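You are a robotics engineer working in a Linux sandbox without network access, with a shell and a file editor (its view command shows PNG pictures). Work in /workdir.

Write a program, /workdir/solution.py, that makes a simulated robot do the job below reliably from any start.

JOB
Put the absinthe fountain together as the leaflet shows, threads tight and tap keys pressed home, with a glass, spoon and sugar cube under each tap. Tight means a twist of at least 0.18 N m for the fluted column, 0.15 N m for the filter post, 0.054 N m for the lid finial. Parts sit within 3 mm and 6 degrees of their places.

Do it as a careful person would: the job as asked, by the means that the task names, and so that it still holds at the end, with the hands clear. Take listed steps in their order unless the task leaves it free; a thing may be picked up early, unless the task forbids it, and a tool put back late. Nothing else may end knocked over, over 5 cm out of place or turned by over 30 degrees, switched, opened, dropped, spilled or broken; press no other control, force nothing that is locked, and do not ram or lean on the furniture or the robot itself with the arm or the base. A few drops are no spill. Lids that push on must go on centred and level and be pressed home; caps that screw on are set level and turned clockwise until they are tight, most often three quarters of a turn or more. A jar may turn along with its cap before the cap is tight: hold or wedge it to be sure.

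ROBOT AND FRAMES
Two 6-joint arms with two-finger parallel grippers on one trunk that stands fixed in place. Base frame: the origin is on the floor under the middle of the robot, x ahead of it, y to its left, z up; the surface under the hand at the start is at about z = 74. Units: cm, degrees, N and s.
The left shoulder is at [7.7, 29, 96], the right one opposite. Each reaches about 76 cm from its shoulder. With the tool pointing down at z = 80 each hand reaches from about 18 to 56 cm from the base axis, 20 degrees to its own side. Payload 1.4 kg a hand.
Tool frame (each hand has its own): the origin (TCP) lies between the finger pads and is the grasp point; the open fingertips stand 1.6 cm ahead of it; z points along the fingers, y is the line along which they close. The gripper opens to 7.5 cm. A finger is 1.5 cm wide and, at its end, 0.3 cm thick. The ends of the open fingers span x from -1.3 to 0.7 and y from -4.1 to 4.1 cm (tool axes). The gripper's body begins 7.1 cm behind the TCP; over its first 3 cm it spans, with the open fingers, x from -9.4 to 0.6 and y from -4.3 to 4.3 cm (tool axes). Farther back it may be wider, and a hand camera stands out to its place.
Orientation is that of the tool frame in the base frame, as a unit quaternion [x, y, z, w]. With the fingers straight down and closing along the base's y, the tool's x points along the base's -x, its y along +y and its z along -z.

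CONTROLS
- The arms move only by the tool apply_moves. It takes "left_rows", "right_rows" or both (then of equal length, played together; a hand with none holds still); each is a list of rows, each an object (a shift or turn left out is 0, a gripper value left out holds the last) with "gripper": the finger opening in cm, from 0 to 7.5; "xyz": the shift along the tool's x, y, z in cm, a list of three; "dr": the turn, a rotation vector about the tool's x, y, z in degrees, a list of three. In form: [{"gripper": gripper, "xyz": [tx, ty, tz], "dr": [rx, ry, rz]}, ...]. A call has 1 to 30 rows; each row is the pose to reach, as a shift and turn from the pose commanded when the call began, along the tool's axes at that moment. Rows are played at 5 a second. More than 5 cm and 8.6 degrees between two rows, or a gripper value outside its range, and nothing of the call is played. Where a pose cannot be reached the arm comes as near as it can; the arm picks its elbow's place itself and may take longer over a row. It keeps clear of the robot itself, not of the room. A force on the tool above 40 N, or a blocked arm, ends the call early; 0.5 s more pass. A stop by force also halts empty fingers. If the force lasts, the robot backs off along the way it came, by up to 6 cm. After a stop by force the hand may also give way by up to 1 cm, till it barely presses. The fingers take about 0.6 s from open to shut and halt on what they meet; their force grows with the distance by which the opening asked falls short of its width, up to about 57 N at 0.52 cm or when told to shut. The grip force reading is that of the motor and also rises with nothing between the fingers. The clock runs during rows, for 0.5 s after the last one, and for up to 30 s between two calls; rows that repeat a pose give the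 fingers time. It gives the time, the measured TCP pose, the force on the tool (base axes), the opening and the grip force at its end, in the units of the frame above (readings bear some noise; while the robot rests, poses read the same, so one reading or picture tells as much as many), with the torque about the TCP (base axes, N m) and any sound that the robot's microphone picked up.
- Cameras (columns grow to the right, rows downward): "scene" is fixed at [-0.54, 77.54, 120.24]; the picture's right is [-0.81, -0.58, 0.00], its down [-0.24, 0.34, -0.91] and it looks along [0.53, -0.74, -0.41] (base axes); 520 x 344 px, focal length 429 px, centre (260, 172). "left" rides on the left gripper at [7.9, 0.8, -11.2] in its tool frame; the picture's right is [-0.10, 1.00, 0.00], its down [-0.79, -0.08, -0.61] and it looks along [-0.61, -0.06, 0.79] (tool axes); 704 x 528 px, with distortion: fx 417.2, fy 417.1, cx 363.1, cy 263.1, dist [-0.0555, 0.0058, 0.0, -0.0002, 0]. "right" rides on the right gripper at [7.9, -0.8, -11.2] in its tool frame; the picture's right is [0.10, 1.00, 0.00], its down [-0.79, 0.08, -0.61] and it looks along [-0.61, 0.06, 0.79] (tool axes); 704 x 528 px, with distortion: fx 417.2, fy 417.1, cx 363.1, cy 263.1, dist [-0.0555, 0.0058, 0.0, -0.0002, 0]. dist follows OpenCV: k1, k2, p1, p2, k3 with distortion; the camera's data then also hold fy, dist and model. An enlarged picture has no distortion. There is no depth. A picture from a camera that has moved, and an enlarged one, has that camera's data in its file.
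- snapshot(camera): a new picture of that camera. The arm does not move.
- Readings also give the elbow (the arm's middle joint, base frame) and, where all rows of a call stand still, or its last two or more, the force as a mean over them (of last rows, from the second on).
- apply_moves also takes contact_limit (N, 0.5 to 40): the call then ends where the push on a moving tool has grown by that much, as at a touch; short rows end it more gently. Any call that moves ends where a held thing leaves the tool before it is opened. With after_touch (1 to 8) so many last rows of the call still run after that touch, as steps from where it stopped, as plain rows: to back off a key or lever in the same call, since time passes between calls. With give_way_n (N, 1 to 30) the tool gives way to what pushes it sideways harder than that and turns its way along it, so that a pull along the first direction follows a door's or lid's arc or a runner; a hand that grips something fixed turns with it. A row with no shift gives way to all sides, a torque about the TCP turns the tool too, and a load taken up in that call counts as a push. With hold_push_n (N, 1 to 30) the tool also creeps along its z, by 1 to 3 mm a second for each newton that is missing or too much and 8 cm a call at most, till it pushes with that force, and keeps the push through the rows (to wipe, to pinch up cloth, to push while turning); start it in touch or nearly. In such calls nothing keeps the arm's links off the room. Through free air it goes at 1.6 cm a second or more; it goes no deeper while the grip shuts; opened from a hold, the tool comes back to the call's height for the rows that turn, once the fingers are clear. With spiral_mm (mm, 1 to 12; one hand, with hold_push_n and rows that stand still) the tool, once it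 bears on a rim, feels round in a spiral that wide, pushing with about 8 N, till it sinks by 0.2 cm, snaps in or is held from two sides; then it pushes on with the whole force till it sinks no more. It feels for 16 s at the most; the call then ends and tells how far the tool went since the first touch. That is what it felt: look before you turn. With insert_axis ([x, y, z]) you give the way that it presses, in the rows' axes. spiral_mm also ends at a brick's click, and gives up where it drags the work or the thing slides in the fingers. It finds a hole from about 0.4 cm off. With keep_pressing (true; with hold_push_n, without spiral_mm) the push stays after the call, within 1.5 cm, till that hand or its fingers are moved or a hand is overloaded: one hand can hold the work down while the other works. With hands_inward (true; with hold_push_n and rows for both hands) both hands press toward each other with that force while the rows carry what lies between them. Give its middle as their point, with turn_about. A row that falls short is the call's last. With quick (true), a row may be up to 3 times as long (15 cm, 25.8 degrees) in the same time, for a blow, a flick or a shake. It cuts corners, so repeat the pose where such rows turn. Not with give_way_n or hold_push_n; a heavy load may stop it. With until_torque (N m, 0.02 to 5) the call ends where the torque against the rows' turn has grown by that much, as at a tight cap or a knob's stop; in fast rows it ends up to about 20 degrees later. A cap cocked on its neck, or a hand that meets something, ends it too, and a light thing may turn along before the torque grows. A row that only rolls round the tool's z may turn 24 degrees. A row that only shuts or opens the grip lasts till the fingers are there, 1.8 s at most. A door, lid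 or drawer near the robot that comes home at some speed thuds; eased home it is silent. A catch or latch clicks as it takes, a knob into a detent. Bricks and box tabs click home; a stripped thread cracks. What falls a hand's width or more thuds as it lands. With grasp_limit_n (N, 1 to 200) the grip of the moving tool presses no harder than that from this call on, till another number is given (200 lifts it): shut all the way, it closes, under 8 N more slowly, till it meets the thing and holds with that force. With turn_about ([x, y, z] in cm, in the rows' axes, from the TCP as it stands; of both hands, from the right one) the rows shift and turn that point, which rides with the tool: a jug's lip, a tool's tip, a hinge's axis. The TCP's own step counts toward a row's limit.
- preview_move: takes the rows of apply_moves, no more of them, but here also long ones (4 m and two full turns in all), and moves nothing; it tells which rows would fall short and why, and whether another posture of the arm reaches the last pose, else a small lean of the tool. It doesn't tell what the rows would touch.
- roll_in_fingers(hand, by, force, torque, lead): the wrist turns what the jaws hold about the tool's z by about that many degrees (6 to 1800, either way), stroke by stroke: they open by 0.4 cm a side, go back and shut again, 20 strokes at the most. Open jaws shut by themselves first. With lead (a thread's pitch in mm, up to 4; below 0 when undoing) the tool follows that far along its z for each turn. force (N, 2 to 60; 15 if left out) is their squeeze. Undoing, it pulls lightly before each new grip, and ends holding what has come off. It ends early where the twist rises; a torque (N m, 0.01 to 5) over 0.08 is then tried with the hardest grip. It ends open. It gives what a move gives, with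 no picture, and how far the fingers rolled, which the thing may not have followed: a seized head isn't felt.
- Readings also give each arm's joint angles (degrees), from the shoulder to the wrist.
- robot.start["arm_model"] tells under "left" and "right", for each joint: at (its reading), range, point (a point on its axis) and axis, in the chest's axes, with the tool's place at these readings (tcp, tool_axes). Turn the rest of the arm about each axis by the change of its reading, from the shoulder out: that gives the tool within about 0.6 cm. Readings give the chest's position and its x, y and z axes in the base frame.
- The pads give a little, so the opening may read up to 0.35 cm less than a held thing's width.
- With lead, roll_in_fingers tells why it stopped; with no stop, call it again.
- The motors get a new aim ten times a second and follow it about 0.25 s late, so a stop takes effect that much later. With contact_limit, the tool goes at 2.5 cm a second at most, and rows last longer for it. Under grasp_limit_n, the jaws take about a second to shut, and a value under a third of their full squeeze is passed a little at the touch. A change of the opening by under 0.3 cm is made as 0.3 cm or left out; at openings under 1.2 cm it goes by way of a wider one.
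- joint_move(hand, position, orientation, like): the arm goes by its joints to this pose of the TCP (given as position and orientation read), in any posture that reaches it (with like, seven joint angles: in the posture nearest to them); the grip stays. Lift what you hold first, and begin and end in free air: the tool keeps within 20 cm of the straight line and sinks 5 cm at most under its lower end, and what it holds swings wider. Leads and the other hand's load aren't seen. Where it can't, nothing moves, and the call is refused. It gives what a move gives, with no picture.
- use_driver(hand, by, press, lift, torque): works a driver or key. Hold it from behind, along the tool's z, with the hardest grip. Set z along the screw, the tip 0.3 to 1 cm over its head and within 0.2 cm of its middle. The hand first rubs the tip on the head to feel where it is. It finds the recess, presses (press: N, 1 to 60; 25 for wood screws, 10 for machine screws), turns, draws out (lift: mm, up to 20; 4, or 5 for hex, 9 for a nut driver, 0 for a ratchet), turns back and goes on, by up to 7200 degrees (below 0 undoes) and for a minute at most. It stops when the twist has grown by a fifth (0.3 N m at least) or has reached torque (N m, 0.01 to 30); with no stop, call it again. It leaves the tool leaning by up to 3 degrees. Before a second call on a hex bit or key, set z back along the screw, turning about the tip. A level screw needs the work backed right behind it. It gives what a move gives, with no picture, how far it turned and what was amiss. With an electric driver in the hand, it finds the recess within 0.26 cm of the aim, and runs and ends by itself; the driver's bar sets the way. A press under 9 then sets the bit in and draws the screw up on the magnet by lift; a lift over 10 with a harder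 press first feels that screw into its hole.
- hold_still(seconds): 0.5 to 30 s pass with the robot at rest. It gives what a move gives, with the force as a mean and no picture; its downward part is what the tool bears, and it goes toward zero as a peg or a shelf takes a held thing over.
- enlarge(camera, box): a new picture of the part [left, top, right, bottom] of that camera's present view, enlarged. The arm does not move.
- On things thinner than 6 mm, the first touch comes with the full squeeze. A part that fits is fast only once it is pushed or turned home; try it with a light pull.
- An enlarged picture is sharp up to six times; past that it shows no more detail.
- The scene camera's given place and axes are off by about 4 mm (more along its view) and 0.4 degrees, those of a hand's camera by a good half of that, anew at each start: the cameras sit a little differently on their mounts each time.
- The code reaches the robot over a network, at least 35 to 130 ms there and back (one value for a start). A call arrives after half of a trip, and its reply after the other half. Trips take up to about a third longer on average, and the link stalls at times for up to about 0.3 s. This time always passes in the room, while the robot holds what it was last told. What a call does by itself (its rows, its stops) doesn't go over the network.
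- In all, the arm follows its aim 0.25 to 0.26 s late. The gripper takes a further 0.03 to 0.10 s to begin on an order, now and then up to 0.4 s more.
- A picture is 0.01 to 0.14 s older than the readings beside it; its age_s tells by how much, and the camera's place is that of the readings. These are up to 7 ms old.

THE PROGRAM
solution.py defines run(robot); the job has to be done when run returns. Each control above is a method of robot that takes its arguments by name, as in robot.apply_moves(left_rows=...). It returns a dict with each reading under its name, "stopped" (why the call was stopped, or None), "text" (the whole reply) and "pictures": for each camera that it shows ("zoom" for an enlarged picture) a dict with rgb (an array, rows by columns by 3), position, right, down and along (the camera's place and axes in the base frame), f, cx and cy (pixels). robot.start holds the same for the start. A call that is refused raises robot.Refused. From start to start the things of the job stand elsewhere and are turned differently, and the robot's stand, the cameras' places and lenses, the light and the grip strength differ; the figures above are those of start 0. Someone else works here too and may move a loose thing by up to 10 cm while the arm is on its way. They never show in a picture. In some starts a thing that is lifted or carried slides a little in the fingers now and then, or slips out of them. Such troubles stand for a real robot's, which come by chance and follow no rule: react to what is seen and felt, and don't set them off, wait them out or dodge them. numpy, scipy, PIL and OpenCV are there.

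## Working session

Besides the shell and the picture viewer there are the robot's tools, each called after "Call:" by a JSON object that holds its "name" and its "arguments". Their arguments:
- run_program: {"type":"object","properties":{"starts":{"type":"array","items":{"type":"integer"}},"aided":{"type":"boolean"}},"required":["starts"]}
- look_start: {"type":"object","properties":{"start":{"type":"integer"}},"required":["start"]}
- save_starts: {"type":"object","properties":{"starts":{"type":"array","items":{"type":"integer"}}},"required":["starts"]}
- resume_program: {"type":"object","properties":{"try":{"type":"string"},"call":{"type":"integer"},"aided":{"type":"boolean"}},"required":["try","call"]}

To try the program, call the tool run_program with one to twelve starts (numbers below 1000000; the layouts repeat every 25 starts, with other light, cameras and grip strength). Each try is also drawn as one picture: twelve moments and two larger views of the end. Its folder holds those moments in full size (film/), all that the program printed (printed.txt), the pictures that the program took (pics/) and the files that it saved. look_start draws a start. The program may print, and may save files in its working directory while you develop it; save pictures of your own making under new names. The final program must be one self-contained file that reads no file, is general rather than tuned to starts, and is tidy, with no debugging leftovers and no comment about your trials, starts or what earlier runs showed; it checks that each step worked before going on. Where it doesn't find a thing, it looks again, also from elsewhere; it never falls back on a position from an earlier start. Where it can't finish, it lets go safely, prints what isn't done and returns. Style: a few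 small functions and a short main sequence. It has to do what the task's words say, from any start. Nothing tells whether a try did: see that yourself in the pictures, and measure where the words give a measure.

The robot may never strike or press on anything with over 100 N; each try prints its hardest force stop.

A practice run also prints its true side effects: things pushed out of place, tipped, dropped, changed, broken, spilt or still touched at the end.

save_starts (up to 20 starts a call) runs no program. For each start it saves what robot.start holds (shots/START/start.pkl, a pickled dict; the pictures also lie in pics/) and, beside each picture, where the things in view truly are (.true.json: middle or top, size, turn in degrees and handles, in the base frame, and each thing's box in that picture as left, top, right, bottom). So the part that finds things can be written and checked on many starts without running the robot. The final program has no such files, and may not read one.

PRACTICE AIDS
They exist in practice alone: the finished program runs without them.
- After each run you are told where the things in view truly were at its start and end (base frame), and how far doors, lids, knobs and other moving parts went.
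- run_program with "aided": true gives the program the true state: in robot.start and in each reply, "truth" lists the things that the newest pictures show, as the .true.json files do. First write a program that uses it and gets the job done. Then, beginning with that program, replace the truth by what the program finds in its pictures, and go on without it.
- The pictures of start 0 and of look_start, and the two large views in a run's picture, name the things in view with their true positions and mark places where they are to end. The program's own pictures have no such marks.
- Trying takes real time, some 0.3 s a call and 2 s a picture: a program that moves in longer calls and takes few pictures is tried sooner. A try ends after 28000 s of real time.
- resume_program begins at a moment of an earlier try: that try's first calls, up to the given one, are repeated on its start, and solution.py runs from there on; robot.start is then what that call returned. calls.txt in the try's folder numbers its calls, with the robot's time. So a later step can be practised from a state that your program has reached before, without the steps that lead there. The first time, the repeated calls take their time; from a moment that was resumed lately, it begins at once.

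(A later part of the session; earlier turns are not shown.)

```bash
cd /workdir; cat src/f_motion.py src/g_world.py
```

```text
# ---------------------------------------------------------------- moving the arms

STIFFNESS = np.radians([80, 78, 80, 11, 10, 10])  # N m per degree
DEAD_BAND = np.array([0.12, 0.4, 0.22, 0.17, 0.18, 0.19])
SLAB = box((-20, 16), (-45, 45), (70, 85.6), 50)
MOUNT = Shape(bulk=[rod((0, 0, -10), (0, 0, 4), 4.6)], step=1.5)
WIDE = 7.5


def camera_pose(data):
    T = pose(data["position"])
    T[:3, :3] = Rotation.from_matrix(np.c_[data["right"], data["down"], data["along"]]).as_matrix()
    return T


class Arm:
    """One arm. Its methods take true poses and joint angles, and make up for the arm's errors."""

    def __init__(self, world, name, side):
        self.world, self.name, self.side = world, name, side
        start, belief = world.robot.start, world.belief
        self.origin = pose((6, 30 * side, 96))
        self.shoulder = Body(belief, "shoulder", self.origin, [0.5, 0.8, 0.5, 1.2, 0.8, 0.6])
        self.tool = Joints(belief, side, self.shoulder)
        self.held, self.hold, self.bias, self.squeeze = None, None, np.zeros(6), 200
        self.sense(start)
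        self.command = self.tool.read
        mount = inv(self.origin @ forward(side, self.command)) @ camera_pose(start["pictures"][name])
        self.camera = Body(belief, name, mount, [0.25, 0.25, 0.25, 0.12, 0.12, 0.12], self.tool)

    @property
    def other(self):
        return next(arm for arm in self.world.arms if arm is not self)

    def sense(self, reply):
        q = np.delete(reply[self.name + "_joint angles"], 2)
        miss = reply[self.name + "_position"] - (self.origin @ forward(self.side, q))[:3, 3]
        q = q + np.degrees(np.linalg.pinv(levers(self.side, q).T) @ miss)
        self.opening = reply[self.name + "_grip_width"]
        self.tool.sense(q, -self.torques(q, 0))

    def torques(self, q, push):
        """The joint torques that bear the held thing and push down with that force."""
        if self.held is None:
            return levers(self.side, q) @ UP * -push / 100
        centre = apply(self.held.local, self.held.shape.middle)
        return levers(self.side, q, centre) @ UP * (WEIGHTS.get(self.held.kind, 0) - push) / 100

    def postures(self, poses):
        return inverse(self.side, inv(self.shoulder.pose) @ poses)

    def solve(self, T):
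        """The joint angles for a tool pose, or None if it is out of reach."""
        q = self.postures(T)
        return q if self.slack(q) > 0 else None

    def slack(self, q):
        """How many degrees are left to the nearest joint limit or singular posture."""
        q = q - self.tool.offsets
        return np.nan_to_num(np.minimum(q - LIMITS[:, 0], LIMITS[:, 1] - q).min(-1), nan=-99)

    def pose_at(self, q):
        return self.shoulder.pose @ forward(self.side, q)

    def bodywork(self, q=None):
        """The arm's shapes, and where they are now or in another posture."""
        frames = self.shoulder.pose @ (self.tool.frames if q is None else links(self.side, q))
        T = frames[-1] @ HOME_TOOL
        return ([(FINGERS[s], T @ pose((0, s * self.opening / 2, 0))) for s in (1, -1)] + [(PALM, T), (STALK, T)]
                + [(shape, frames[k]) for k, shape in LINKS.items()])

    def play(self, commands, opening=None, **options):
        """Sends joint commands as rows, with more rows between those that lie far apart."""
        rows, last = [], self.command
        for q in commands:
            step = untwist(inv(forward(self.side, last)) @ forward(self.side, q))
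            rows += list(np.linspace(last, q, int(max(norm(step[:3]) / 7.5, norm(step[3:]) / 4.4)) + 2)[1:])
            last = q
        grip = {} if opening is None else {"gripper": float(np.clip(opening, 0, WIDE))}
        for chunk in np.array_split(rows, (len(rows) + 29) // 30):
            steps = [untwist(inv(forward(self.side, self.command)) @ forward(self.side, q)) for q in chunk]
            reply = self.world.robot.apply_moves(
                **{self.name + "_rows": [{"xyz": list(s[3:]), "dr": list(s[:3]), **grip} for s in steps]}, **options)
            for arm in self.world.arms:
                arm.sense(reply)
            self.command = self.tool.read if reply["stopped"] else chunk[-1]
            if reply["stopped"]:
                raise Failed(reply["stopped"])
        return reply

    def follow(self, path, push=0, opening=None, grip_first=False, **options):
        """Goes through true joint angles. The commands lead by the joints' friction and by the load."""
        commands, last, lead = [self.command] * grip_first, self.tool.angles, np.zeros(6)
        for q, force in zip(path, np.broadcast_to(push, len(path))):
            lead, last = np.clip(lead + (q - last) * 2.5, -DEAD_BAND, DEAD_BAND), q
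            commands.append(self.tool.reading_for(q) + lead + self.bias + self.torques(q, force) / STIFFNESS)
        return self.play(commands, opening, **options)

    def line(self, start, goal, step=1.0):
        """Joint angles along the straight way between two poses, or None."""
        turn, shift = turn_of(inv(start) @ goal), goal[:3, 3] - start[:3, 3]
        n = int(max(norm(shift), norm(turn) / 4) / step) + 1
        path = [self.solve(moved(start @ pose(turn=turn * t), start[:3, 3] + shift * t)) for t in np.arange(1, n + 1) / n]
        return None if any(q is None for q in path) else path

    def slide(self, goal, step=1.0, push=0, **options):
        """Goes straight to a pose nearby."""
        path = self.line(self.tool.pose, goal, step)
        if path is None:
            raise Failed("a place is out of reach")
        return self.follow(path + path[-1:], push, **options)

    def glide(self, goal, step=1.0):
        """Goes straight to a pose in free air."""
        self.slide(goal, step)
        self.trim(self.solve(goal))

    def trim(self, wanted):
        """Learns from what a move in free air has left over."""
        error = wanted - self.tool.angles
        self.bias = np.clip(self.bias + error - 0.7 * np.clip(error, -0.3, 0.3), -5, 5)

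    def settle(self, goal, point=(0, 0, 0), near=0.07, tries=5):
        """Corrects the pose in free air till a point of the tool is where it should be."""
        for _ in range(tries):
            miss = apply(goal, point) - apply(self.tool.pose, point)
            if norm(miss * (1, 1, 0.5)) < near and norm(turn_of(inv(goal) @ self.tool.pose)) < 0.7:
                return
            self.glide(goal)

    def grip(self, opening, squeeze=None, rows=2):
        self.squeeze = squeeze or self.squeeze
        self.play([self.command] * rows, opening, grasp_limit_n=self.squeeze)

    def travel(self, goal, opening=None, speed=4.0):
        """Goes to a pose by a way that keeps clear of everything."""
        path = Space(self, opening).route(goal, speed)
        if path is None:
            raise Failed("found no free way")
        self.follow(path + path[-1:], opening=opening)
        self.trim(path[-1])


class Space:
    """What one arm has to keep clear of: the things, and the other arm in some postures (None: as it stands)."""

    def __init__(self, arm, opening=None, touching=(), postures=(None,), ignoring=()):
        self.arm = arm
        things = [t for t in arm.world.things if t is not arm.held and t not in ignoring]
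        other = [apply(T, shape.cloud) for q in postures for shape, T in arm.other.bodywork(q)]
        other += [apply(a.shoulder.pose, MOUNT.cloud) for a in arm.world.arms]
        self.trees = [cKDTree(np.concatenate([apply(t.pose, t.shape.cloud) for t in things if t not in spared] + other),
                              balanced_tree=False, compact_nodes=False) for spared in (touching, ())]
        self.openings = [arm.opening] + ([] if opening is None or abs(opening - arm.opening) < 0.3 else [opening])
        self.load = np.zeros((0, 4))
        if arm.held:
            self.load = np.pad(apply(arm.held.local, thinned(arm.held.shape.cloud, 0.6)), ((0, 0), (0, 1)))

    def room(self, q, openings=None):
        """The least distance to anything, up to 5 cm. The fingers and their load may meet what they are to touch."""
        arm = self.arm
        frames = arm.shoulder.pose @ links(arm.side, q)
        T, widths = frames[-1] @ HOME_TOOL, openings or self.openings
        if arm.held and arm.held.kind == "glass" and lean(T @ arm.held.local) > 25:
            return -1
        fingers = np.concatenate([(FINGER_BALLS + (0, w / 2, 0, 0)) * (1, s, 1, 1) for w in widths for s in (1, -1)])
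        room = min(5.0, 0.3 + 5 * (apply(T, fingers[:, :3])[:, 2].min() - TABLE))
        if T[0, 3] < 38 and T[2, 3] < 100:  # the robot guards its own stand by the readings
            hand, read = np.r_[fingers, PALM_BALLS], arm.origin @ forward(arm.side, q - arm.tool.offsets)
            room = min(room, (SLAB.gap(apply(read, hand[:, :3])) - hand[:, 3]).min())
        groups = [(T, fingers), (T, self.load)], [(T, PALM_BALLS)] + [(frames[k], b) for k, b in LINK_BALLS.items()]
        for tree, group, table in zip(self.trees, groups, (TABLE - 1.2, TABLE)):
            points = np.concatenate([apply(T, b[:, :3]) for T, b in group])
            gaps = np.minimum(tree.query(points, eps=0.15, distance_upper_bound=max(room, 0) + 1)[0], SLAB.gap(points) + 0.5)
            room = min(room, (np.minimum(gaps, points[:, 2] - table) - np.concatenate([b[:, 3] for _, b in group])).min())
        return room

    def walk(self, way, length, need, speed):
        """Steps along a way (a function from 0..1 to joint angles), slowly where it is narrow; None if blocked."""
        path, t, step = [], 0.0, 0.5
        while t < 1:
            t = min(1.0, t + step / max(length, 0.01))
            q = way(t)
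            room = -1 if q is None else self.room(q)
            if room < need:
                return None
            path.append(q)
            step = np.clip(0.8 * room, 0.6, min(speed, step + 0.25 * speed, 0.7 + 0.5 * length * (1 - t)))
        return path

    def exits(self, T, q, speed):
        """Straight ways out from a pose, each as (cost, path, room at its end)."""
        room = self.room(q)
        out = [(0, [q], room)]
        back, level = -T[:3, 2], unit(-T[:3, 2] * (1, 1, 0) + 0.2 * T[:3, 0] * (1, 1, 0))
        for shift in [UP * h for h in (3, 7, 12, 19)] + [d * v for d in (5, 10) for v in (back, level)] if room < 5 else []:
            path = self.walk(lambda t: self.arm.solve(moved(T, T[:3, 3] + t * shift)), norm(shift),
                             np.clip(room - 0.25, 0.3, 1), speed)
            if path:
                out.append((norm(shift), [q] + path, self.room(path[-1])))
        return out

    def sweep(self, stops, need, speed):
        """The way through some postures with all joints turning evenly, or None."""
        path = []
        for a, b in zip(stops, stops[1:]):
            if min(self.room(a + (b - a) * t) for t in (0.5, 0.25, 0.75)) < need:
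                return None
        for a, b in zip(stops, stops[1:]):
            poses = [forward(self.arm.side, q) for q in np.linspace(a, b, 5)]
            steps = [untwist(inv(x) @ y) for x, y in zip(poses, poses[1:])]
            length = 4 * max(max(norm(s[3:]), norm(s[:3]) / 1.9) for s in steps)
            part = self.walk(lambda t: a + (b - a) * t, length, need, speed)
            if part is None:
                return None
            path += part
        return path

    def route(self, goal, speed):
        arm, end = self.arm, self.arm.solve(goal)
        if end is None:
            return None
        pairs = itertools.product(self.exits(arm.tool.pose, arm.tool.angles, speed), self.exits(goal, end, speed))
        pairs = sorted(pairs, key=lambda x: x[0][0] + x[1][0])
        roomy = sorted(pairs, key=lambda x: -min(x[0][2], 3) - min(x[1][2], 3))[:3]
        for need in (2.0, 1.2, 0.7):
            tries = [(a, b, []) for a, b in pairs]
            for a, b in roomy * 12:
                middle = arm.pose_at((a[1][-1] + b[1][-1]) / 2)
                via = arm.solve(pose(RNG.normal((-5, 0, 7), 6)) @ middle)
                tries += [] if via is None else [(a, b, [via])]
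            for (_, out, first), (_, home, last), via in tries:
                between = min(first, last) >= need and self.sweep([out[-1], *via, home[-1]], need, speed)
                if between:
                    return out[1:] + between + home[-2::-1]
        return None


# ---------------------------------------------------------------- the robot's picture of the world

WEIGHTS = {"foot": 1.3, "column": 1.7}
# Tool poses (x, y, z, yaw, pitch, roll) from which the left hand's camera covers its half of the table.
SURVEY = [(44, 4, 100, 0, 70, 25), (28, -4, 100, -60, 80, -25), (20, 4, 100, 30, 90, 0), (36, 14, 106, -10, 58, -15),
          (44, 28, 100, 0, 60, 25), (48, 28, 104, -30, 70, -25), (44, 28, 100, 60, 80, -25), (36, 28, 100, 60, 88, -25),
          (20, 36, 100, -30, 80, 0), (32, 44, 100, -75, 88, -25)]
PARKED = (24, 42, 103, 20, 78, 0)
UNSEEN = Shape(bulk=[box((17, 90), (-60, 60), (0, 20), 50)], step=2.5)


def mirrored(side, x, y, z, yaw, pitch, roll):
    return aimed((x, side * y, z), side * yaw, pitch, side * roll)


class World:
    """The arms, the cameras and the things on the table."""

    def __init__(self, robot):
        self.robot, self.belief, self.things = robot, Filter(), []
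        self.arms = [Arm(self, "left", 1), Arm(self, "right", -1)]
        self.scene = Body(self.belief, "scene", camera_pose(robot.start["pictures"]["scene"]), [0.4] * 5 + [0.6])
        for camera in [self.scene] + [arm.camera for arm in self.arms]:
            camera.lens = Picture(robot.start["pictures"][camera.kind], camera)

    def take(self, camera, box=None):
        """A new picture, enlarged if a box is given."""
        reply = self.robot.enlarge(camera=camera.kind, box=box) if box else self.robot.snapshot(camera=camera.kind)
        picture = Picture(next(iter(reply["pictures"].values())), camera)
        picture.postures = [(arm.tool.read, arm.opening) for arm in self.arms]
        return picture

    def park(self, arm):
        arm.travel(mirrored(arm.side, *PARKED))

    def survey(self):
        """Pictures of the whole table from both hands."""
        unseen = Body(self.belief, "unseen", rise(TABLE), np.zeros(6))
        unseen.shape, pictures = UNSEEN, []
        self.things.append(unseen)
        for arm in self.arms:
            arm.follow(np.linspace(arm.tool.angles, arm.tool.angles - (0, 11, 0, 0, 0, 0), 4), opening=0)
        for arm in sorted(self.arms, key=lambda a: a.side * a.tool.pose[1, 3]):
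            self.park(arm.other)
            for view in SURVEY:
                arm.travel(mirrored(arm.side, *view))
                pictures.append(self.take(arm.camera))
        self.things.remove(unseen)
        return pictures

    def blockers(self, camera, thing=None):
        """What may hide something from a camera, in its axes."""
        back = inv(camera.pose)
        solids = [(t.shape, t.pose) for t in self.things if t is not thing]
        for arm in self.arms:
            solids += arm.bodywork()[:3 if arm.camera is camera else None]
        return [(shape, back @ T) for shape, T in solids]

    def measure(self, picture, thing, least=0.33, shape=None):
        """Fits a thing in a picture and, if that is convincing, corrects the estimates. Gives the fit."""
        T, H = self.belief.relative(thing, picture.camera)
        cov = H @ self.belief.cov @ H.T
        fit = Fit(picture, shape or thing.shape, T, cov, self.blockers(picture.camera, thing))
        fit.used = fit.score > least
        if fit.used:
            self.belief.update(H, fit.weight, fit.pull)
        return fit

    def shown(self, camera, points, thing=None):
        """Where some points are in a camera's view; those outside it or hidden by an arm are left out."""
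        seen = apply(inv(camera.pose), points)
        keep = camera.lens.inside(camera.lens.project(seen)) & (seen[:, 2] > 3)
        for shape, T in self.blockers(camera)[len(self.things):]:
            keep[keep] = ~shape.hides(apply(inv(T), seen[keep]), inv(T)[:3, 3])
        return camera.lens.project(seen[keep]), seen[keep, 2]

    def look(self, cameras, things, focus, margin=0.8):
        """Measures things in enlarged pictures of the room round some points. Gives each thing's best score."""
        scores = dict.fromkeys(things, 0.0)
        for camera in cameras:
            pixels, depths = self.shown(camera, focus)
            if len(pixels) > 0.2 * len(focus):
                size = camera.lens.size
                share = np.clip(((np.ptp(pixels, axis=0) + 2 * margin * camera.lens.f / depths.mean()) / size).max(), 0.14, 1)
                corner = np.clip((pixels.min(0) + pixels.max(0) - share * size) / 2, 0, size * (1 - share))
                picture = self.take(camera, [int(v) for v in np.r_[corner, corner + share * size]])
                for thing in things:
                    scores[thing] = max(scores[thing], self.measure(picture, thing).score)
        return scores

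    def recall(self, postures):
        """Lets the arms' models stand as they stood for an earlier picture."""
        for arm, (read, opening) in zip(self.arms, postures):
            arm.tool.sense(read)
            arm.opening = opening

    def place(self, picture):
        """Notes where a picture was taken from, and which of it the arms leave free."""
        self.recall(picture.postures)
        picture.pose, picture.free = picture.camera.pose, np.ones(picture.size[::-1], np.uint8)
        for arm in self.arms:
            for shape, T in arm.bodywork()[:3 if arm.camera is picture.camera else None]:
                for solid in shape.solids:
                    corners = apply(inv(picture.pose) @ T, solid.hull.points)
                    if corners[:, 2].min() > 0.5:
                        outline = cv2.convexHull(picture.project(corners).astype(np.int32))
                        cv2.fillConvexPoly(picture.free, outline, 0)
        picture.free = cv2.erode(picture.free, np.ones((13, 13)), borderValue=0)
```

```bash
cd /workdir; cat src/k_plan.py src/r_job.py
```

```text
# ---------------------------------------------------------------- choosing grips

class Hold:
    """One way to hold a part: a tool pose in its axes, with the fingertips `depth` beyond that pose's origin.

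    It serves for `use`: "fit" (up to the part's place), "move" (about the table) or "grab" (the same, but it
    may shift the part). The tool leaves it backward or `upward`. It may set the part down leaning by up to `tip`.
    """

    def __init__(self, T, cost, depth, width, squeeze, spare=2.0, upward=False, tip=0, use="fit"):
        self.pose = T @ pose((0.45 * depth - 0.22, 0, depth - 1.6))
        self.cost, self.width, self.squeeze, self.opening = cost, width, squeeze, min(WIDE, width + spare)
        self.upward, self.tip, self.use = upward, tip, use

    def away(self, T, distance=3.5):
        """The tool's pose T, drawn back from the part."""
        return rise(distance) @ T if self.upward else rise(0.15 * distance) @ T @ rise(-distance)


PITCHES = (-60, -52, -44, -35, -25, -18, -10, 0, 8, 14, 18, 22, 26, 30, 33, 36, 38, 40, 42, 44, 46, 48, 51, 55, 60, 66, 74, 84,
           96, 108, 118)


def holds(point, pitches, *details, yaws=(0,), leans=(0,), roll=0, cost=0, **more):
    """Holds of a part at one point; pitches gives the least, the best and the greatest, leans turn round its x."""
    low, best, high = pitches
    return [Hold(pose(point, (aside, 0, 0)) @ aimed((0, 0, 0), yaw, pitch, roll),
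                 cost + abs(pitch - best) / 50 + abs(wrap(yaw, 90)) / 80 + abs(aside) / 15, *details, **more)
            for pitch in PITCHES if low <= pitch <= high for yaw in yaws for aside in leans]


def grabs(height):
    """Holds of any small part from any side, in the axes of the table under it."""
    return [Hold(aimed(height * UP, yaw, pitch), 3 - pitch / 50, 0.5, 2.4, 8, use="grab")
            for pitch in PITCHES[15:25] for yaw in range(0, 360, 15)]


HOLDS = {
    "foot": holds((0, 0, 2.05), (33, 55, 84), 0.6, 2.6, 25),
    "column": holds((0, 0, 10.3), (0, 44, 60), 0.9, 2.8, 30) + holds((0, 0, 13.5), (14, 44, 66), 0.8, 0.76, 40, cost=4),
    "knop": holds((0, 0, 1.15), (36, 55, 84), 0.6, 3.2, 15),
    "crosspiece": holds((0, 0, 2.4), (33, 55, 84), 0.7, 3.4, 40, 1.6, yaws=(0, 18, -18, 33, -33))
    + holds((3.4, 0, 2.2), (60, 74, 96), 0.7, 0.7, 50, 1.3, yaws=[180], leans=(20, -20, 38, -38), use="move"),
    "gasket": holds((0, 0, 0.5), (36, 51, 84), 0.3, 3.6, 6),
    "bowl": holds((0, 4.3, 8.4), (14, 36, 51), 1.0, 0.5, 25, 1.8, True, yaws=(0, 180)),
    "post": holds((0, 0, 7), (44, 51, 66), 0.5, 2.6, 30, 1.2, True) + holds((0, 0, 7.5), (36, 46, 46), 0.35, 2.6, 30, 1.0, True, cost=1)
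    + holds((0, 0, 6.7), (-60, 22, 26), 0.6, 2.6, 30, use="move")
    + holds((0, 0, 6.7), (0, 0, 51), 0.6, 2.6, 30, roll=180, use="move"),
    "lid": holds((0, 0, 3.1), (30, 42, 74), 0.6, 1.8, 35, tip=6),
    "finial": holds((0, 0, 0.7), (-25, 0, 18), 0.6, 2.3, 20, 1.6) + grabs(1.2),
    "key": holds((0, 0, 2.35), (-25, 0, 18), 0.35, 2.2, 30, 1.6, yaws=[90]) + grabs(1.05),
    "saucer": holds((0, 0, 1.6), (33, 40, 74), 0.6, 5.8, 15, 1.4, tip=4),
    "glass": holds((0, 0, 7.5), (14, 22, 40), 1.2, 5.2, 12),
    "spoon": holds((8.2, 0, 0.1), (36, 51, 66), 0.7, 1.2, 20, yaws=[180])
    + holds((9, 0, 0.1), (60, 60, 84), 0.7, 1.3, 20, upward=True, yaws=[180], leans=(0, 12, -12, 22, -22), cost=0.4)
    + holds((8.2, 0, 0.1), (96, 96, 118), 0.7, 1.2, 20, upward=True, leans=(0, 12, -12, 22, -22), use="move"),
    "sugar": holds((-0.2, 0, 1.3), (33, 38, 74), 0.35, 1.6, 6, 1.6, tip=10) + grabs(1.2),
}
# The turns about their axes that leave things the same; the others are round.
PERIODS = {"crosspiece": 180, "key": 180, "sugar": 90, "spoon": 360}
# The tilts at which parts may be put down on the table, if not just upright.
RESTS = {"post": (0, 91), "column": (0, 90), "finial": (100,), "key": (103,)}
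Move = collections.namedtuple("Move", "merit thing arm hold grip place pose")


class Place:
    """A pose for a part in the axes of a base (None: the table); entry is the height at which the two first meet."""

    def __init__(self, base, seat, entry=0.0):
        self.base, self.seat, self.entry = base, seat, entry

    @property
    def pose(self):
        return self.seat if self.base is None else self.base.pose @ self.seat


def best_pose(space, hold, poses, costs, opening, lift):
    """At which of some tool poses it is best to be, to draw back and to lift, as (merit, index); None if at none."""
    q = space.arm.postures(np.array([poses, hold.away(poses), rise(lift) @ poses]))
    slack, best = space.arm.slack(q).min(0), None
    bounds = 0.7 * np.log((2 + np.clip(slack, 0, 23)) / 25) - 0.004 * abs(q[0, :, 4] - 90) - costs
    for i in sorted(np.flatnonzero(slack > 1), key=lambda i: -bounds[i]):
        room = 1.2
        for posture, width in zip(q[:, i], (opening, opening, hold.width)):
            if room > 0.2 and (best is None or bounds[i] + np.log(room / 1.2) > best[0]):
                room = min(room, space.room(posture, [width]))
        if room > 0.2 and (best is None or bounds[i] + np.log(room / 1.2) > best[0]):
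            best = bounds[i] + np.log(room / 1.2), i
    return best


def leaning(shape, hold, angle):
    """A held part, leaning by that angle with the tool and with its lowest point as low as before."""
    T = pose(turn=hold.pose[:3, 1] * angle)
    return rise(-apply(T, shape.cloud)[:, 2].min()) @ T if angle else T


def ground(shape, T):
    """The table under the middle of a thing at T, turned as the thing is."""
    return pose((*apply(T, shape.middle)[:2], TABLE), (0, 0, heading(T[:3, 2 if lean(T) > 30 else 0])))


def ways(spaces, thing, T, choices, lift=2.5, last=False):
    """For each (arm, hold) that can have a thing at about T: the merit, and the thing's pose in T's axes."""
    out, spins = {}, np.array([spin(turn) for turn in range(0, 360, PERIODS.get(thing.kind, 8))])
    for arm, hold in choices:
        if thing.kind == "post" and hold.use == "fit" and lean(T) > 30:
            continue  # too short a grip to lift it level
        turns = (inv(T) @ ground(thing.shape, T))[None] if hold.use == "grab" else spins
        tips = [0, -0.5, -1] if last and hold.tip else [0]
        poses = np.concatenate([turns @ leaning(thing.shape, hold, tip * hold.tip) for tip in tips])
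        best = best_pose(spaces[arm], hold, T @ poses @ hold.pose, (hold.cost - np.repeat(tips, len(turns))) / 2,
                         hold.width + 0.9 if last else hold.opening, lift)
        if best:
            out[arm, hold] = best[0], poses[best[1]]
    return out


def free_places(world, thing):
    """Places where a thing can be put down for a while: on the table, not behind the plinth; a spoon on a glass."""
    others = np.concatenate([apply(t.pose, t.shape.cloud) for t in world.things if t is not thing])
    tree, spots, places = cKDTree(others[:, :2]), table_grid(AREA, 2, 0).reshape(-1, 3), []
    if thing.kind == "spoon":
        glasses = [t for t in world.things if t.kind == "glass" and t not in [u.parent for u in world.things if u is not thing]]
        places = [Place(glass, thing.place.seat @ spin(turn)) for glass in glasses for turn in range(0, 360, 15)]
        return [p for p in places if np.linalg.norm(others - apply(p.pose, (9, 0, 0)), axis=1).min() > 4]
    beside, before, _ = apply(inv(world.plinth.pose), spots).T
    spots = spots[(world.top.gap(spots) < 0) & (before > 4 - abs(beside)) & (np.linalg.norm(spots - thing.position, axis=1) > 5)]
    reach = np.min([abs(np.linalg.norm((spots - arm.origin[:3, 3])[:, :2], axis=1) - 42) for arm in world.arms], 0)
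    worth = np.minimum(tree.query(spots[:, :2])[0], 6) - 0.15 * reach - 0.05 * abs(spots[:, 1])
    for _ in range(14 if thing.kind in RESTS else 24):
        spot = spots[np.argmax(worth)]
        worth[np.linalg.norm(spots - spot, axis=1) < 6] = -99
        places += [Place(None, pose(spot, (0, 0, yaw)) @ rest_pose(thing.kind, tilt)) for tilt in RESTS.get(thing.kind, [0])
                   for yaw in range(0, 360 if tilt else PERIODS.get(thing.kind, 1), 30)]
    return [p for p in places if tree.query(apply(p.seat, thing.shape.cloud[::5])[:, :2])[0].min() > 2]


def lift_of(thing):
    """How far a thing has to be lifted to be free."""
    return thing.place.entry + 0.6 if thing.parent is thing.place.base else 2.5


def spaces_for(world, touching, ignoring=()):
    return {arm: Space(arm, touching=touching, postures=(), ignoring=ignoring) for arm in world.arms}


def plan_move(world, thing, direct=True, ignoring=()):
    """The first move on a thing's best way to its place, with up to two stops (or at least one) for a new grip."""
    goal, spaces = thing.place, spaces_for(world, [thing], ignoring)
    choices = list(itertools.product(world.arms, HOLDS[thing.kind]))
    start = ways(spaces_for(world, [thing, thing.parent], ignoring), thing, thing.pose, choices, lift_of(thing))
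    end = ways(spaces_for(world, [thing, goal.base], ignoring), thing, goal.pose,
               [key for key in choices if key[1].use == "fit"], goal.entry + 0.5, True)
    onward, moves = {key: (value, goal, X) for key, (value, X) in end.items()}, []
    for count in range(3):
        moves += [Move(start[key][0] + value, thing, *key, start[key][1] @ key[1].pose, place, X @ inv(start[key][1]))
                  for key, (value, place, X) in onward.items() if key in start and (direct or count)]
        if count == 2 or not start or any(move.merit > (-3, -8)[count] for move in moves):
            return max(moves, key=lambda move: move.merit, default=None)
        later = dict(sorted(onward.items(), key=lambda x: -x[1][0])[:24])
        worth = {stop: max((value + later[key][0] - 1.5 for key, (value, _) in ways(spaces, thing, stop.pose, later).items()),
                           default=-99) for stop in free_places(world, thing)}
        wanted, onward = sorted(start, key=lambda key: -start[key][0])[:24], {}
        wanted += [key for key in choices if key[1].use != "grab" and key not in wanted and count == 0]
        for stop in [stop for stop in sorted(worth, key=worth.get, reverse=True)[:24] if worth[stop] > -99]:
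            for key, (value, X) in ways(spaces, thing, stop.pose, wanted).items():
                if key not in onward or value + worth[stop] > onward[key][0]:
                    onward[key] = value + worth[stop], stop, X


def next_move(world, thing, direct=True):
    """The next move of a thing toward its place or, if another part is in the way, of that part."""
    move, others = plan_move(world, thing, direct), [t for t in world.loose if t is not thing]
    if move is None or move.merit < -7:
        free = plan_move(world, thing, direct, others)
        if free and others and (move is None or free.merit > move.merit + 2):
            tools = [thing.pose @ free.grip, free.place.pose @ free.pose @ free.grip]
            tree = cKDTree(np.concatenate([apply(X, shape.cloud) for T in tools for near in (T, free.hold.away(T))
                                           for shape, X in free.arm.bodywork(free.arm.solve(near))]))
            return plan_move(world, min(others, key=lambda t: tree.query(points_of(t))[0].min()), False) or move
    return move


def shut_off(world, thing):
    """Whether the parts that come before a thing will make it hard to reach."""
    earlier = world.loose[:world.loose.index(thing)]
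    was = [(t.parent, t.local) for t in earlier]
    for t in earlier:
        t.parent, t.local = t.place.base, t.place.seat
    spaces = spaces_for(world, [thing], [t for t in world.loose if t not in earlier + [thing]])
    found = ways(spaces, thing, thing.pose, itertools.product(world.arms, HOLDS[thing.kind]))
    for t, (parent, local) in zip(earlier, was):
        t.parent, t.local = parent, local
    return bool(earlier) and all(value + hold.cost / 2 < -1.2 for (_, hold), (value, _) in found.items())


def lookouts(arm, point):
    """Tool poses from which the hand's camera sees a point, each with the direction in which it looks."""
    for yaw, slope, far in itertools.product(range(-120, 121, 15), (12, 25, 40), (26, 34, 42)):
        sight = aimed(point, yaw, slope)[:3, 2]
        T = aimed((0, 0, 0), yaw, slope + 24)
        yield moved(T, point - far * sight - (T @ arm.camera.local)[:3, 3]), sight


def watch(world, worker, point, tools):
    """Takes the other arm out of the way of some tool poses, to where it sees a point from aside of the first."""
    arm, postures = worker.other, [q for q in map(worker.solve, tools) if q is not None]
    space, ahead = Space(arm, postures=postures), unit(point - (tools[0] @ worker.camera.local)[:3, 3])
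    solids = [(t.shape, t.pose) for t in world.things if t.kind == "leaflet"] + worker.bodywork(postures[0])
    spots = point + circle(1.2, n=8)[:-1]

    def worth(T):
        q, camera = arm.solve(T), T @ arm.camera.local
        if q is None or arm.slack(q) < 2 or space.room(q) < 4:
            return 0
        seen = arm.camera.lens.project(apply(inv(camera), point))
        hidden = np.any([shape.hides(apply(inv(X), spots), apply(inv(X), camera[:3, 3])) for shape, X in solids], 0)
        sight = point - camera[:3, 3]
        return ((0.1 + norm(np.cross(unit(sight), ahead))) * (1 - hidden.mean()) * (30 / norm(sight)) ** 0.4
                * (0.6 + 0.4 * norm(unit(sight)[:2])) * (40 < seen[0] < 660 and 40 < seen[1] < 260))

    rated = sorted(((worth(T), T) for T, _ in lookouts(arm, point)), key=lambda x: -x[0])
    if worth(arm.tool.pose) > 0.85 * rated[0][0]:
        return
    for T in [T for value, T in rated[:12:4] if value > 0.3]:
        try:
            return arm.travel(T, 0)
        except Failed:
            world.park(worker)
    world.park(arm)


# ---------------------------------------------------------------- the job

# The leaflet's steps: the part, what it goes on, its height on that, and how far above that the two first meet.
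LEAFLET = [("foot", "plinth", 1.6, 3.4), ("column", "plinth", 3.8, 1.2), ("knop", "column", 10.6, 7.0),
           ("crosspiece", "column", 12.2, 5.4), ("gasket", "column", 15.2, 2.4), ("bowl", "column", 15.7, 1.9),
           ("post", "column", 16.1, 1.5), ("lid", "bowl", 8.4, 0.6), ("finial", "lid", 3.4, 1.0),
           ("key", "crosspiece", 1.7, 1.3), ("saucer", "plinth", 1.3, 0.3), ("glass", "saucer", 0.3, 1.1),
           ("spoon", "glass", 10.5, 0.0), ("sugar", "spoon", 0.2, 0.0)]


def assign_places(world):
    """Gives each part its place, and lists the parts in the leaflet's order; of a pair, the left one comes first."""
    def all_of(kind):
        return sorted((t for t in world.things if t.kind == kind), key=lambda t: -t.position[1])

    world.loose = []
    for kind, base, height, entry in LEAFLET:
        parts, bases = all_of(kind), all_of(base)
        offsets = (10, -10) if len(parts) > len(bases) else (0, 0)
        for part, base, offset in zip(parts, bases * 2, offsets):
            part.place = Place(base, pose((offset, 0, height), (0, 0, 90 * (kind == "spoon"))), entry)
            world.loose.append(part)
```

```bash
cd /workdir; cat src/m_hands.py; cat tools/trace.py
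```

```text
# ---------------------------------------------------------------- picking and placing

# How far above their seats the threads and tapers catch.
CATCH = {"column": 0.5, "post": 0.5, "finial": 0.4, "key": 0.5}


def points_of(thing):
    return apply(thing.pose, thing.shape.cloud[::len(thing.shape.cloud) // 150 + 1])


def inspect(world, cameras, thing):
    """Measures a thing and what it stands on; gives how well it fitted."""
    return world.look(cameras, [t for t in (thing.parent, thing) if t in world.things], points_of(thing))[thing]


def reach_for(world, arm, thing, hold, grip):
    """Puts the open fingers round a thing. The tool follows what is seen of its place and heading."""
    planned, under = thing.pose @ grip, ground(thing.shape, thing.pose)

    def target():
        T = moved(ground(thing.shape, thing.pose) @ inv(under) @ planned, apply(thing.pose, grip[:3, 3]))
        tips = apply(T, [(x, y * hold.opening / 2, 1.6) for x in (0.75, -0.3) for y in (1, -1)])
        return rise(max(0, TABLE + 0.1 - tips[:, 2].min())) @ T

    arm.travel(hold.away(planned), hold.opening)
    if thing.parent is None:
        thing.loosen([0, 0, 2, 0.15, 0.15, 0])
    if inspect(world, [arm.camera, arm.other.camera], thing) < 0.33:
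        raise Failed(f"the {thing.kind} is not where it was")
    arm.settle(hold.away(target(), 2), near=0.2, tries=3)
    inspect(world, [arm.camera], thing)
    arm.settle(target(), near=0.12, tries=3)


def pick(world, move):
    """Takes a thing and lifts it."""
    thing, arm, hold, lift = move.thing, move.arm, move.hold, lift_of(move.thing)
    reach_for(world, arm, thing, hold, move.grip)
    arm.grip(0, hold.squeeze)
    if abs(arm.opening - hold.width) > (1.8 if hold.use == "grab" else 0.45):
        raise Failed(f"missed the {thing.kind}")
    thing.hand_over(arm.tool)
    thing.loosen([1.5, 1.5, 2, 0.08, 0.15, 0.08])
    arm.held, arm.hold = thing, hold
    arm.glide(rise(lift) @ arm.tool.pose, 0.5)
    if hold.use != "grab":
        inspect(world, [arm.camera], thing)


def align(world, arm, place, seat, height, near):
    """Brings the held thing to that height over its seat."""
    thing = arm.held
    for _ in range(5):
        spot, radius = apply(place.pose, place.entry * UP), np.clip(thing.shape.cloud[:, 1].max(), 1.6, 5)
        world.look([arm.camera, arm.other.camera], [place.base, thing],
                   np.r_[spot + circle(radius, 2.2, n=12), spot + circle(radius, -1.5, n=12)])
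        above = place.pose @ rise(height) @ seat
        miss = apply(inv(above), thing.position)
        if norm(miss[:2]) < near and abs(miss[2]) < 0.2 and norm(turn_of(inv(above) @ thing.pose)) < 1.2:
            return
        arm.settle(above @ inv(thing.local), thing.local[:3, 3], near * 0.7)


def lower(arm, place, seat, height, push=0, step=0.25):
    """Lowers the held thing to that height over its seat; gives the height that it got to."""
    arm.slide(place.pose @ rise(height) @ seat @ inv(arm.held.local), step, push)
    return (inv(place.pose) @ arm.held.pose)[2, 3] - seat[2, 3]


def insert(world, arm, place, seat):
    """Threads the held thing onto its place, or sets it on it; seat is its pose in the place's axes."""
    thing, entry = arm.held, place.entry
    stop = CATCH.get(thing.kind, 0)
    arm.travel(place.pose @ rise(entry + 0.5) @ seat @ inv(thing.local))
    thing.loosen([2, 2, 2, 0.15, 0.1, 0.15])
    for _ in range(7):
        align(world, arm, place, seat, entry + 0.35, 0.07)
        first = max(entry - 0.7, stop - 0.15)
        if lower(arm, place, seat, first) < max(entry - 0.35, stop + 0.12) or entry == 0:
            if any(lower(arm, place, seat, stop, push, 0.4) < stop + 0.2 for push in ((0.7, 2, 4) if entry else [0])):
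                return
        arm.glide(place.pose @ rise(entry + 0.4) @ seat @ inv(thing.local), 0.4)
        thing.loosen([1, 1, 1, 0.08, 0.06, 0.08])
    raise Failed(f"the {thing.kind} does not go in")


def set_down(arm, T):
    """Sets the held thing down on the table, at that pose."""
    goal = T @ inv(arm.held.local)
    arm.travel(rise(2) @ goal)
    arm.settle(rise(0.5) @ goal, near=0.15, tries=3)
    arm.slide(rise(-0.15) @ goal, 0.2)


def release(arm, base, T):
    """Lets go of the held thing, which is to stay about at T on the base, and draws back."""
    thing, hold = arm.held, arm.hold
    thing.put(base, T, [0.7, 0.7, 2, 0.1, 0.1, 0.15] if base else spread_of(T) * (1, 1, 1, 0.5, 0.5, 1))
    arm.held = None
    arm.follow([arm.tool.angles])
    arm.grip(min(WIDE, arm.opening + 0.9))
    arm.glide(hold.away(arm.tool.pose), 0.7)


def carry(world, move):
    """Makes one planned move."""
    thing, arm, place = move.thing, move.arm, move.place
    goal = place.pose @ move.pose @ move.grip
    tools = [rise(place.entry) @ goal, goal, thing.pose @ move.grip]
    watch(world, arm, apply(place.pose, place.entry * UP), tools + [move.hold.away(T) for T in tools])
    pick(world, move)
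    if place.base is None:
        set_down(arm, place.pose @ move.pose)
    else:
        insert(world, arm, place, move.pose)
    release(arm, place.base, place.seat @ rise(CATCH.get(thing.kind, 0) if place.base else 0))
    return inspect(world, [arm.camera, arm.other.camera], thing)


# ---------------------------------------------------------------- screwing

# Each thread's pitch, and the squeeze at which the fingers slip only once it is tight.
THREADS = {"column": (0.125, 45), "post": (0.125, 40), "finial": (0.1, 18)}


def plan_strokes(world, thing):
    """The arm, the hold and the widest free arc of headings (clockwise) for turning a seated part."""
    spaces, turns, plans = spaces_for(world, [thing, thing.place.base]), np.arange(360, -360, -6), []
    spins = np.array([spin(turn) for turn in turns[:60]])
    for arm, hold in itertools.product(world.arms, [h for h in HOLDS[thing.kind] if h.use == "fit" and h.width > 2]):
        poses = thing.place.pose @ spins @ hold.pose
        q = arm.postures(np.array([poses, rise(1) @ poses, hold.away(poses)]))
        free = [slack > 3 and spaces[arm].room(posture, [hold.width + 0.8]) > 0.3
                for posture, slack in zip(q[0], arm.slack(q).min(0))]
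        for ok, run in itertools.groupby(range(120), lambda i: free[i % 60]):
            run = list(run)
            cut = max(0, len(run) - 23) // 2
            arc = turns[run[cut:len(run) - cut]]
            if ok and len(arc) > 3:
                plans.append((np.log(len(arc)) + 0.02 * cut - hold.cost / 2, arm, hold, arc))
    if not plans:
        raise Failed(f"can't reach the {thing.kind} to turn it")
    return max(plans, key=lambda plan: plan[0])[1:]


def stroke(arm, thing, hold, arc, squeeze, push):
    """Turns a part through an arc and comes back with open fingers. Gives the twist that was read at its end."""
    path = [arm.solve(thing.pose @ spin(turn) @ hold.pose) for turn in arc]
    if any(q is None for q in path):
        raise Failed(f"can't reach the {thing.kind} to turn it")
    reply = arm.follow(path[1:] + path[-1:], [push] * (len(path) - 2) + [0, 0], 0, True, grasp_limit_n=squeeze)
    width = arm.opening
    arm.follow(path[::-1] + path[:1], 0, hold.width + 0.8, True)
    arm.trim(path[0])
    if abs(width - hold.width) > 0.45:
        raise Failed(f"missed the {thing.kind}")
    return reply[arm.name + "_torque"][2]
traced('lower',lambda r,arm,place,seat,h,*a:'to %.2f %s got %.2f lateral %s'%(h,a,r,(inv(place.pose@seat)@arm.held.pose)[:2,3]))
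traced('align',lambda r,w,arm,place,seat,h,near:'%s'%untwist(inv(place.pose@rise(h)@seat)@arm.held.pose))
def show(p): return 'NONE' if p is None else '%s %s %s pitch %.0f merit %.1f to %s'%(p.thing.kind,p.arm.name,p.hold.use,np.degrees(np.arcsin(-p.hold.pose[2,2])),p.merit,'goal' if p.place is p.thing.place else p.place.pose[:3,3])
traced('plan_move',lambda r,*a,**k:show(r))
traced('carry',lambda r,w,m:'%s score %.2f off %s'%(m.thing.kind,r,untwist(inv(m.place.pose)@m.thing.pose)))
```

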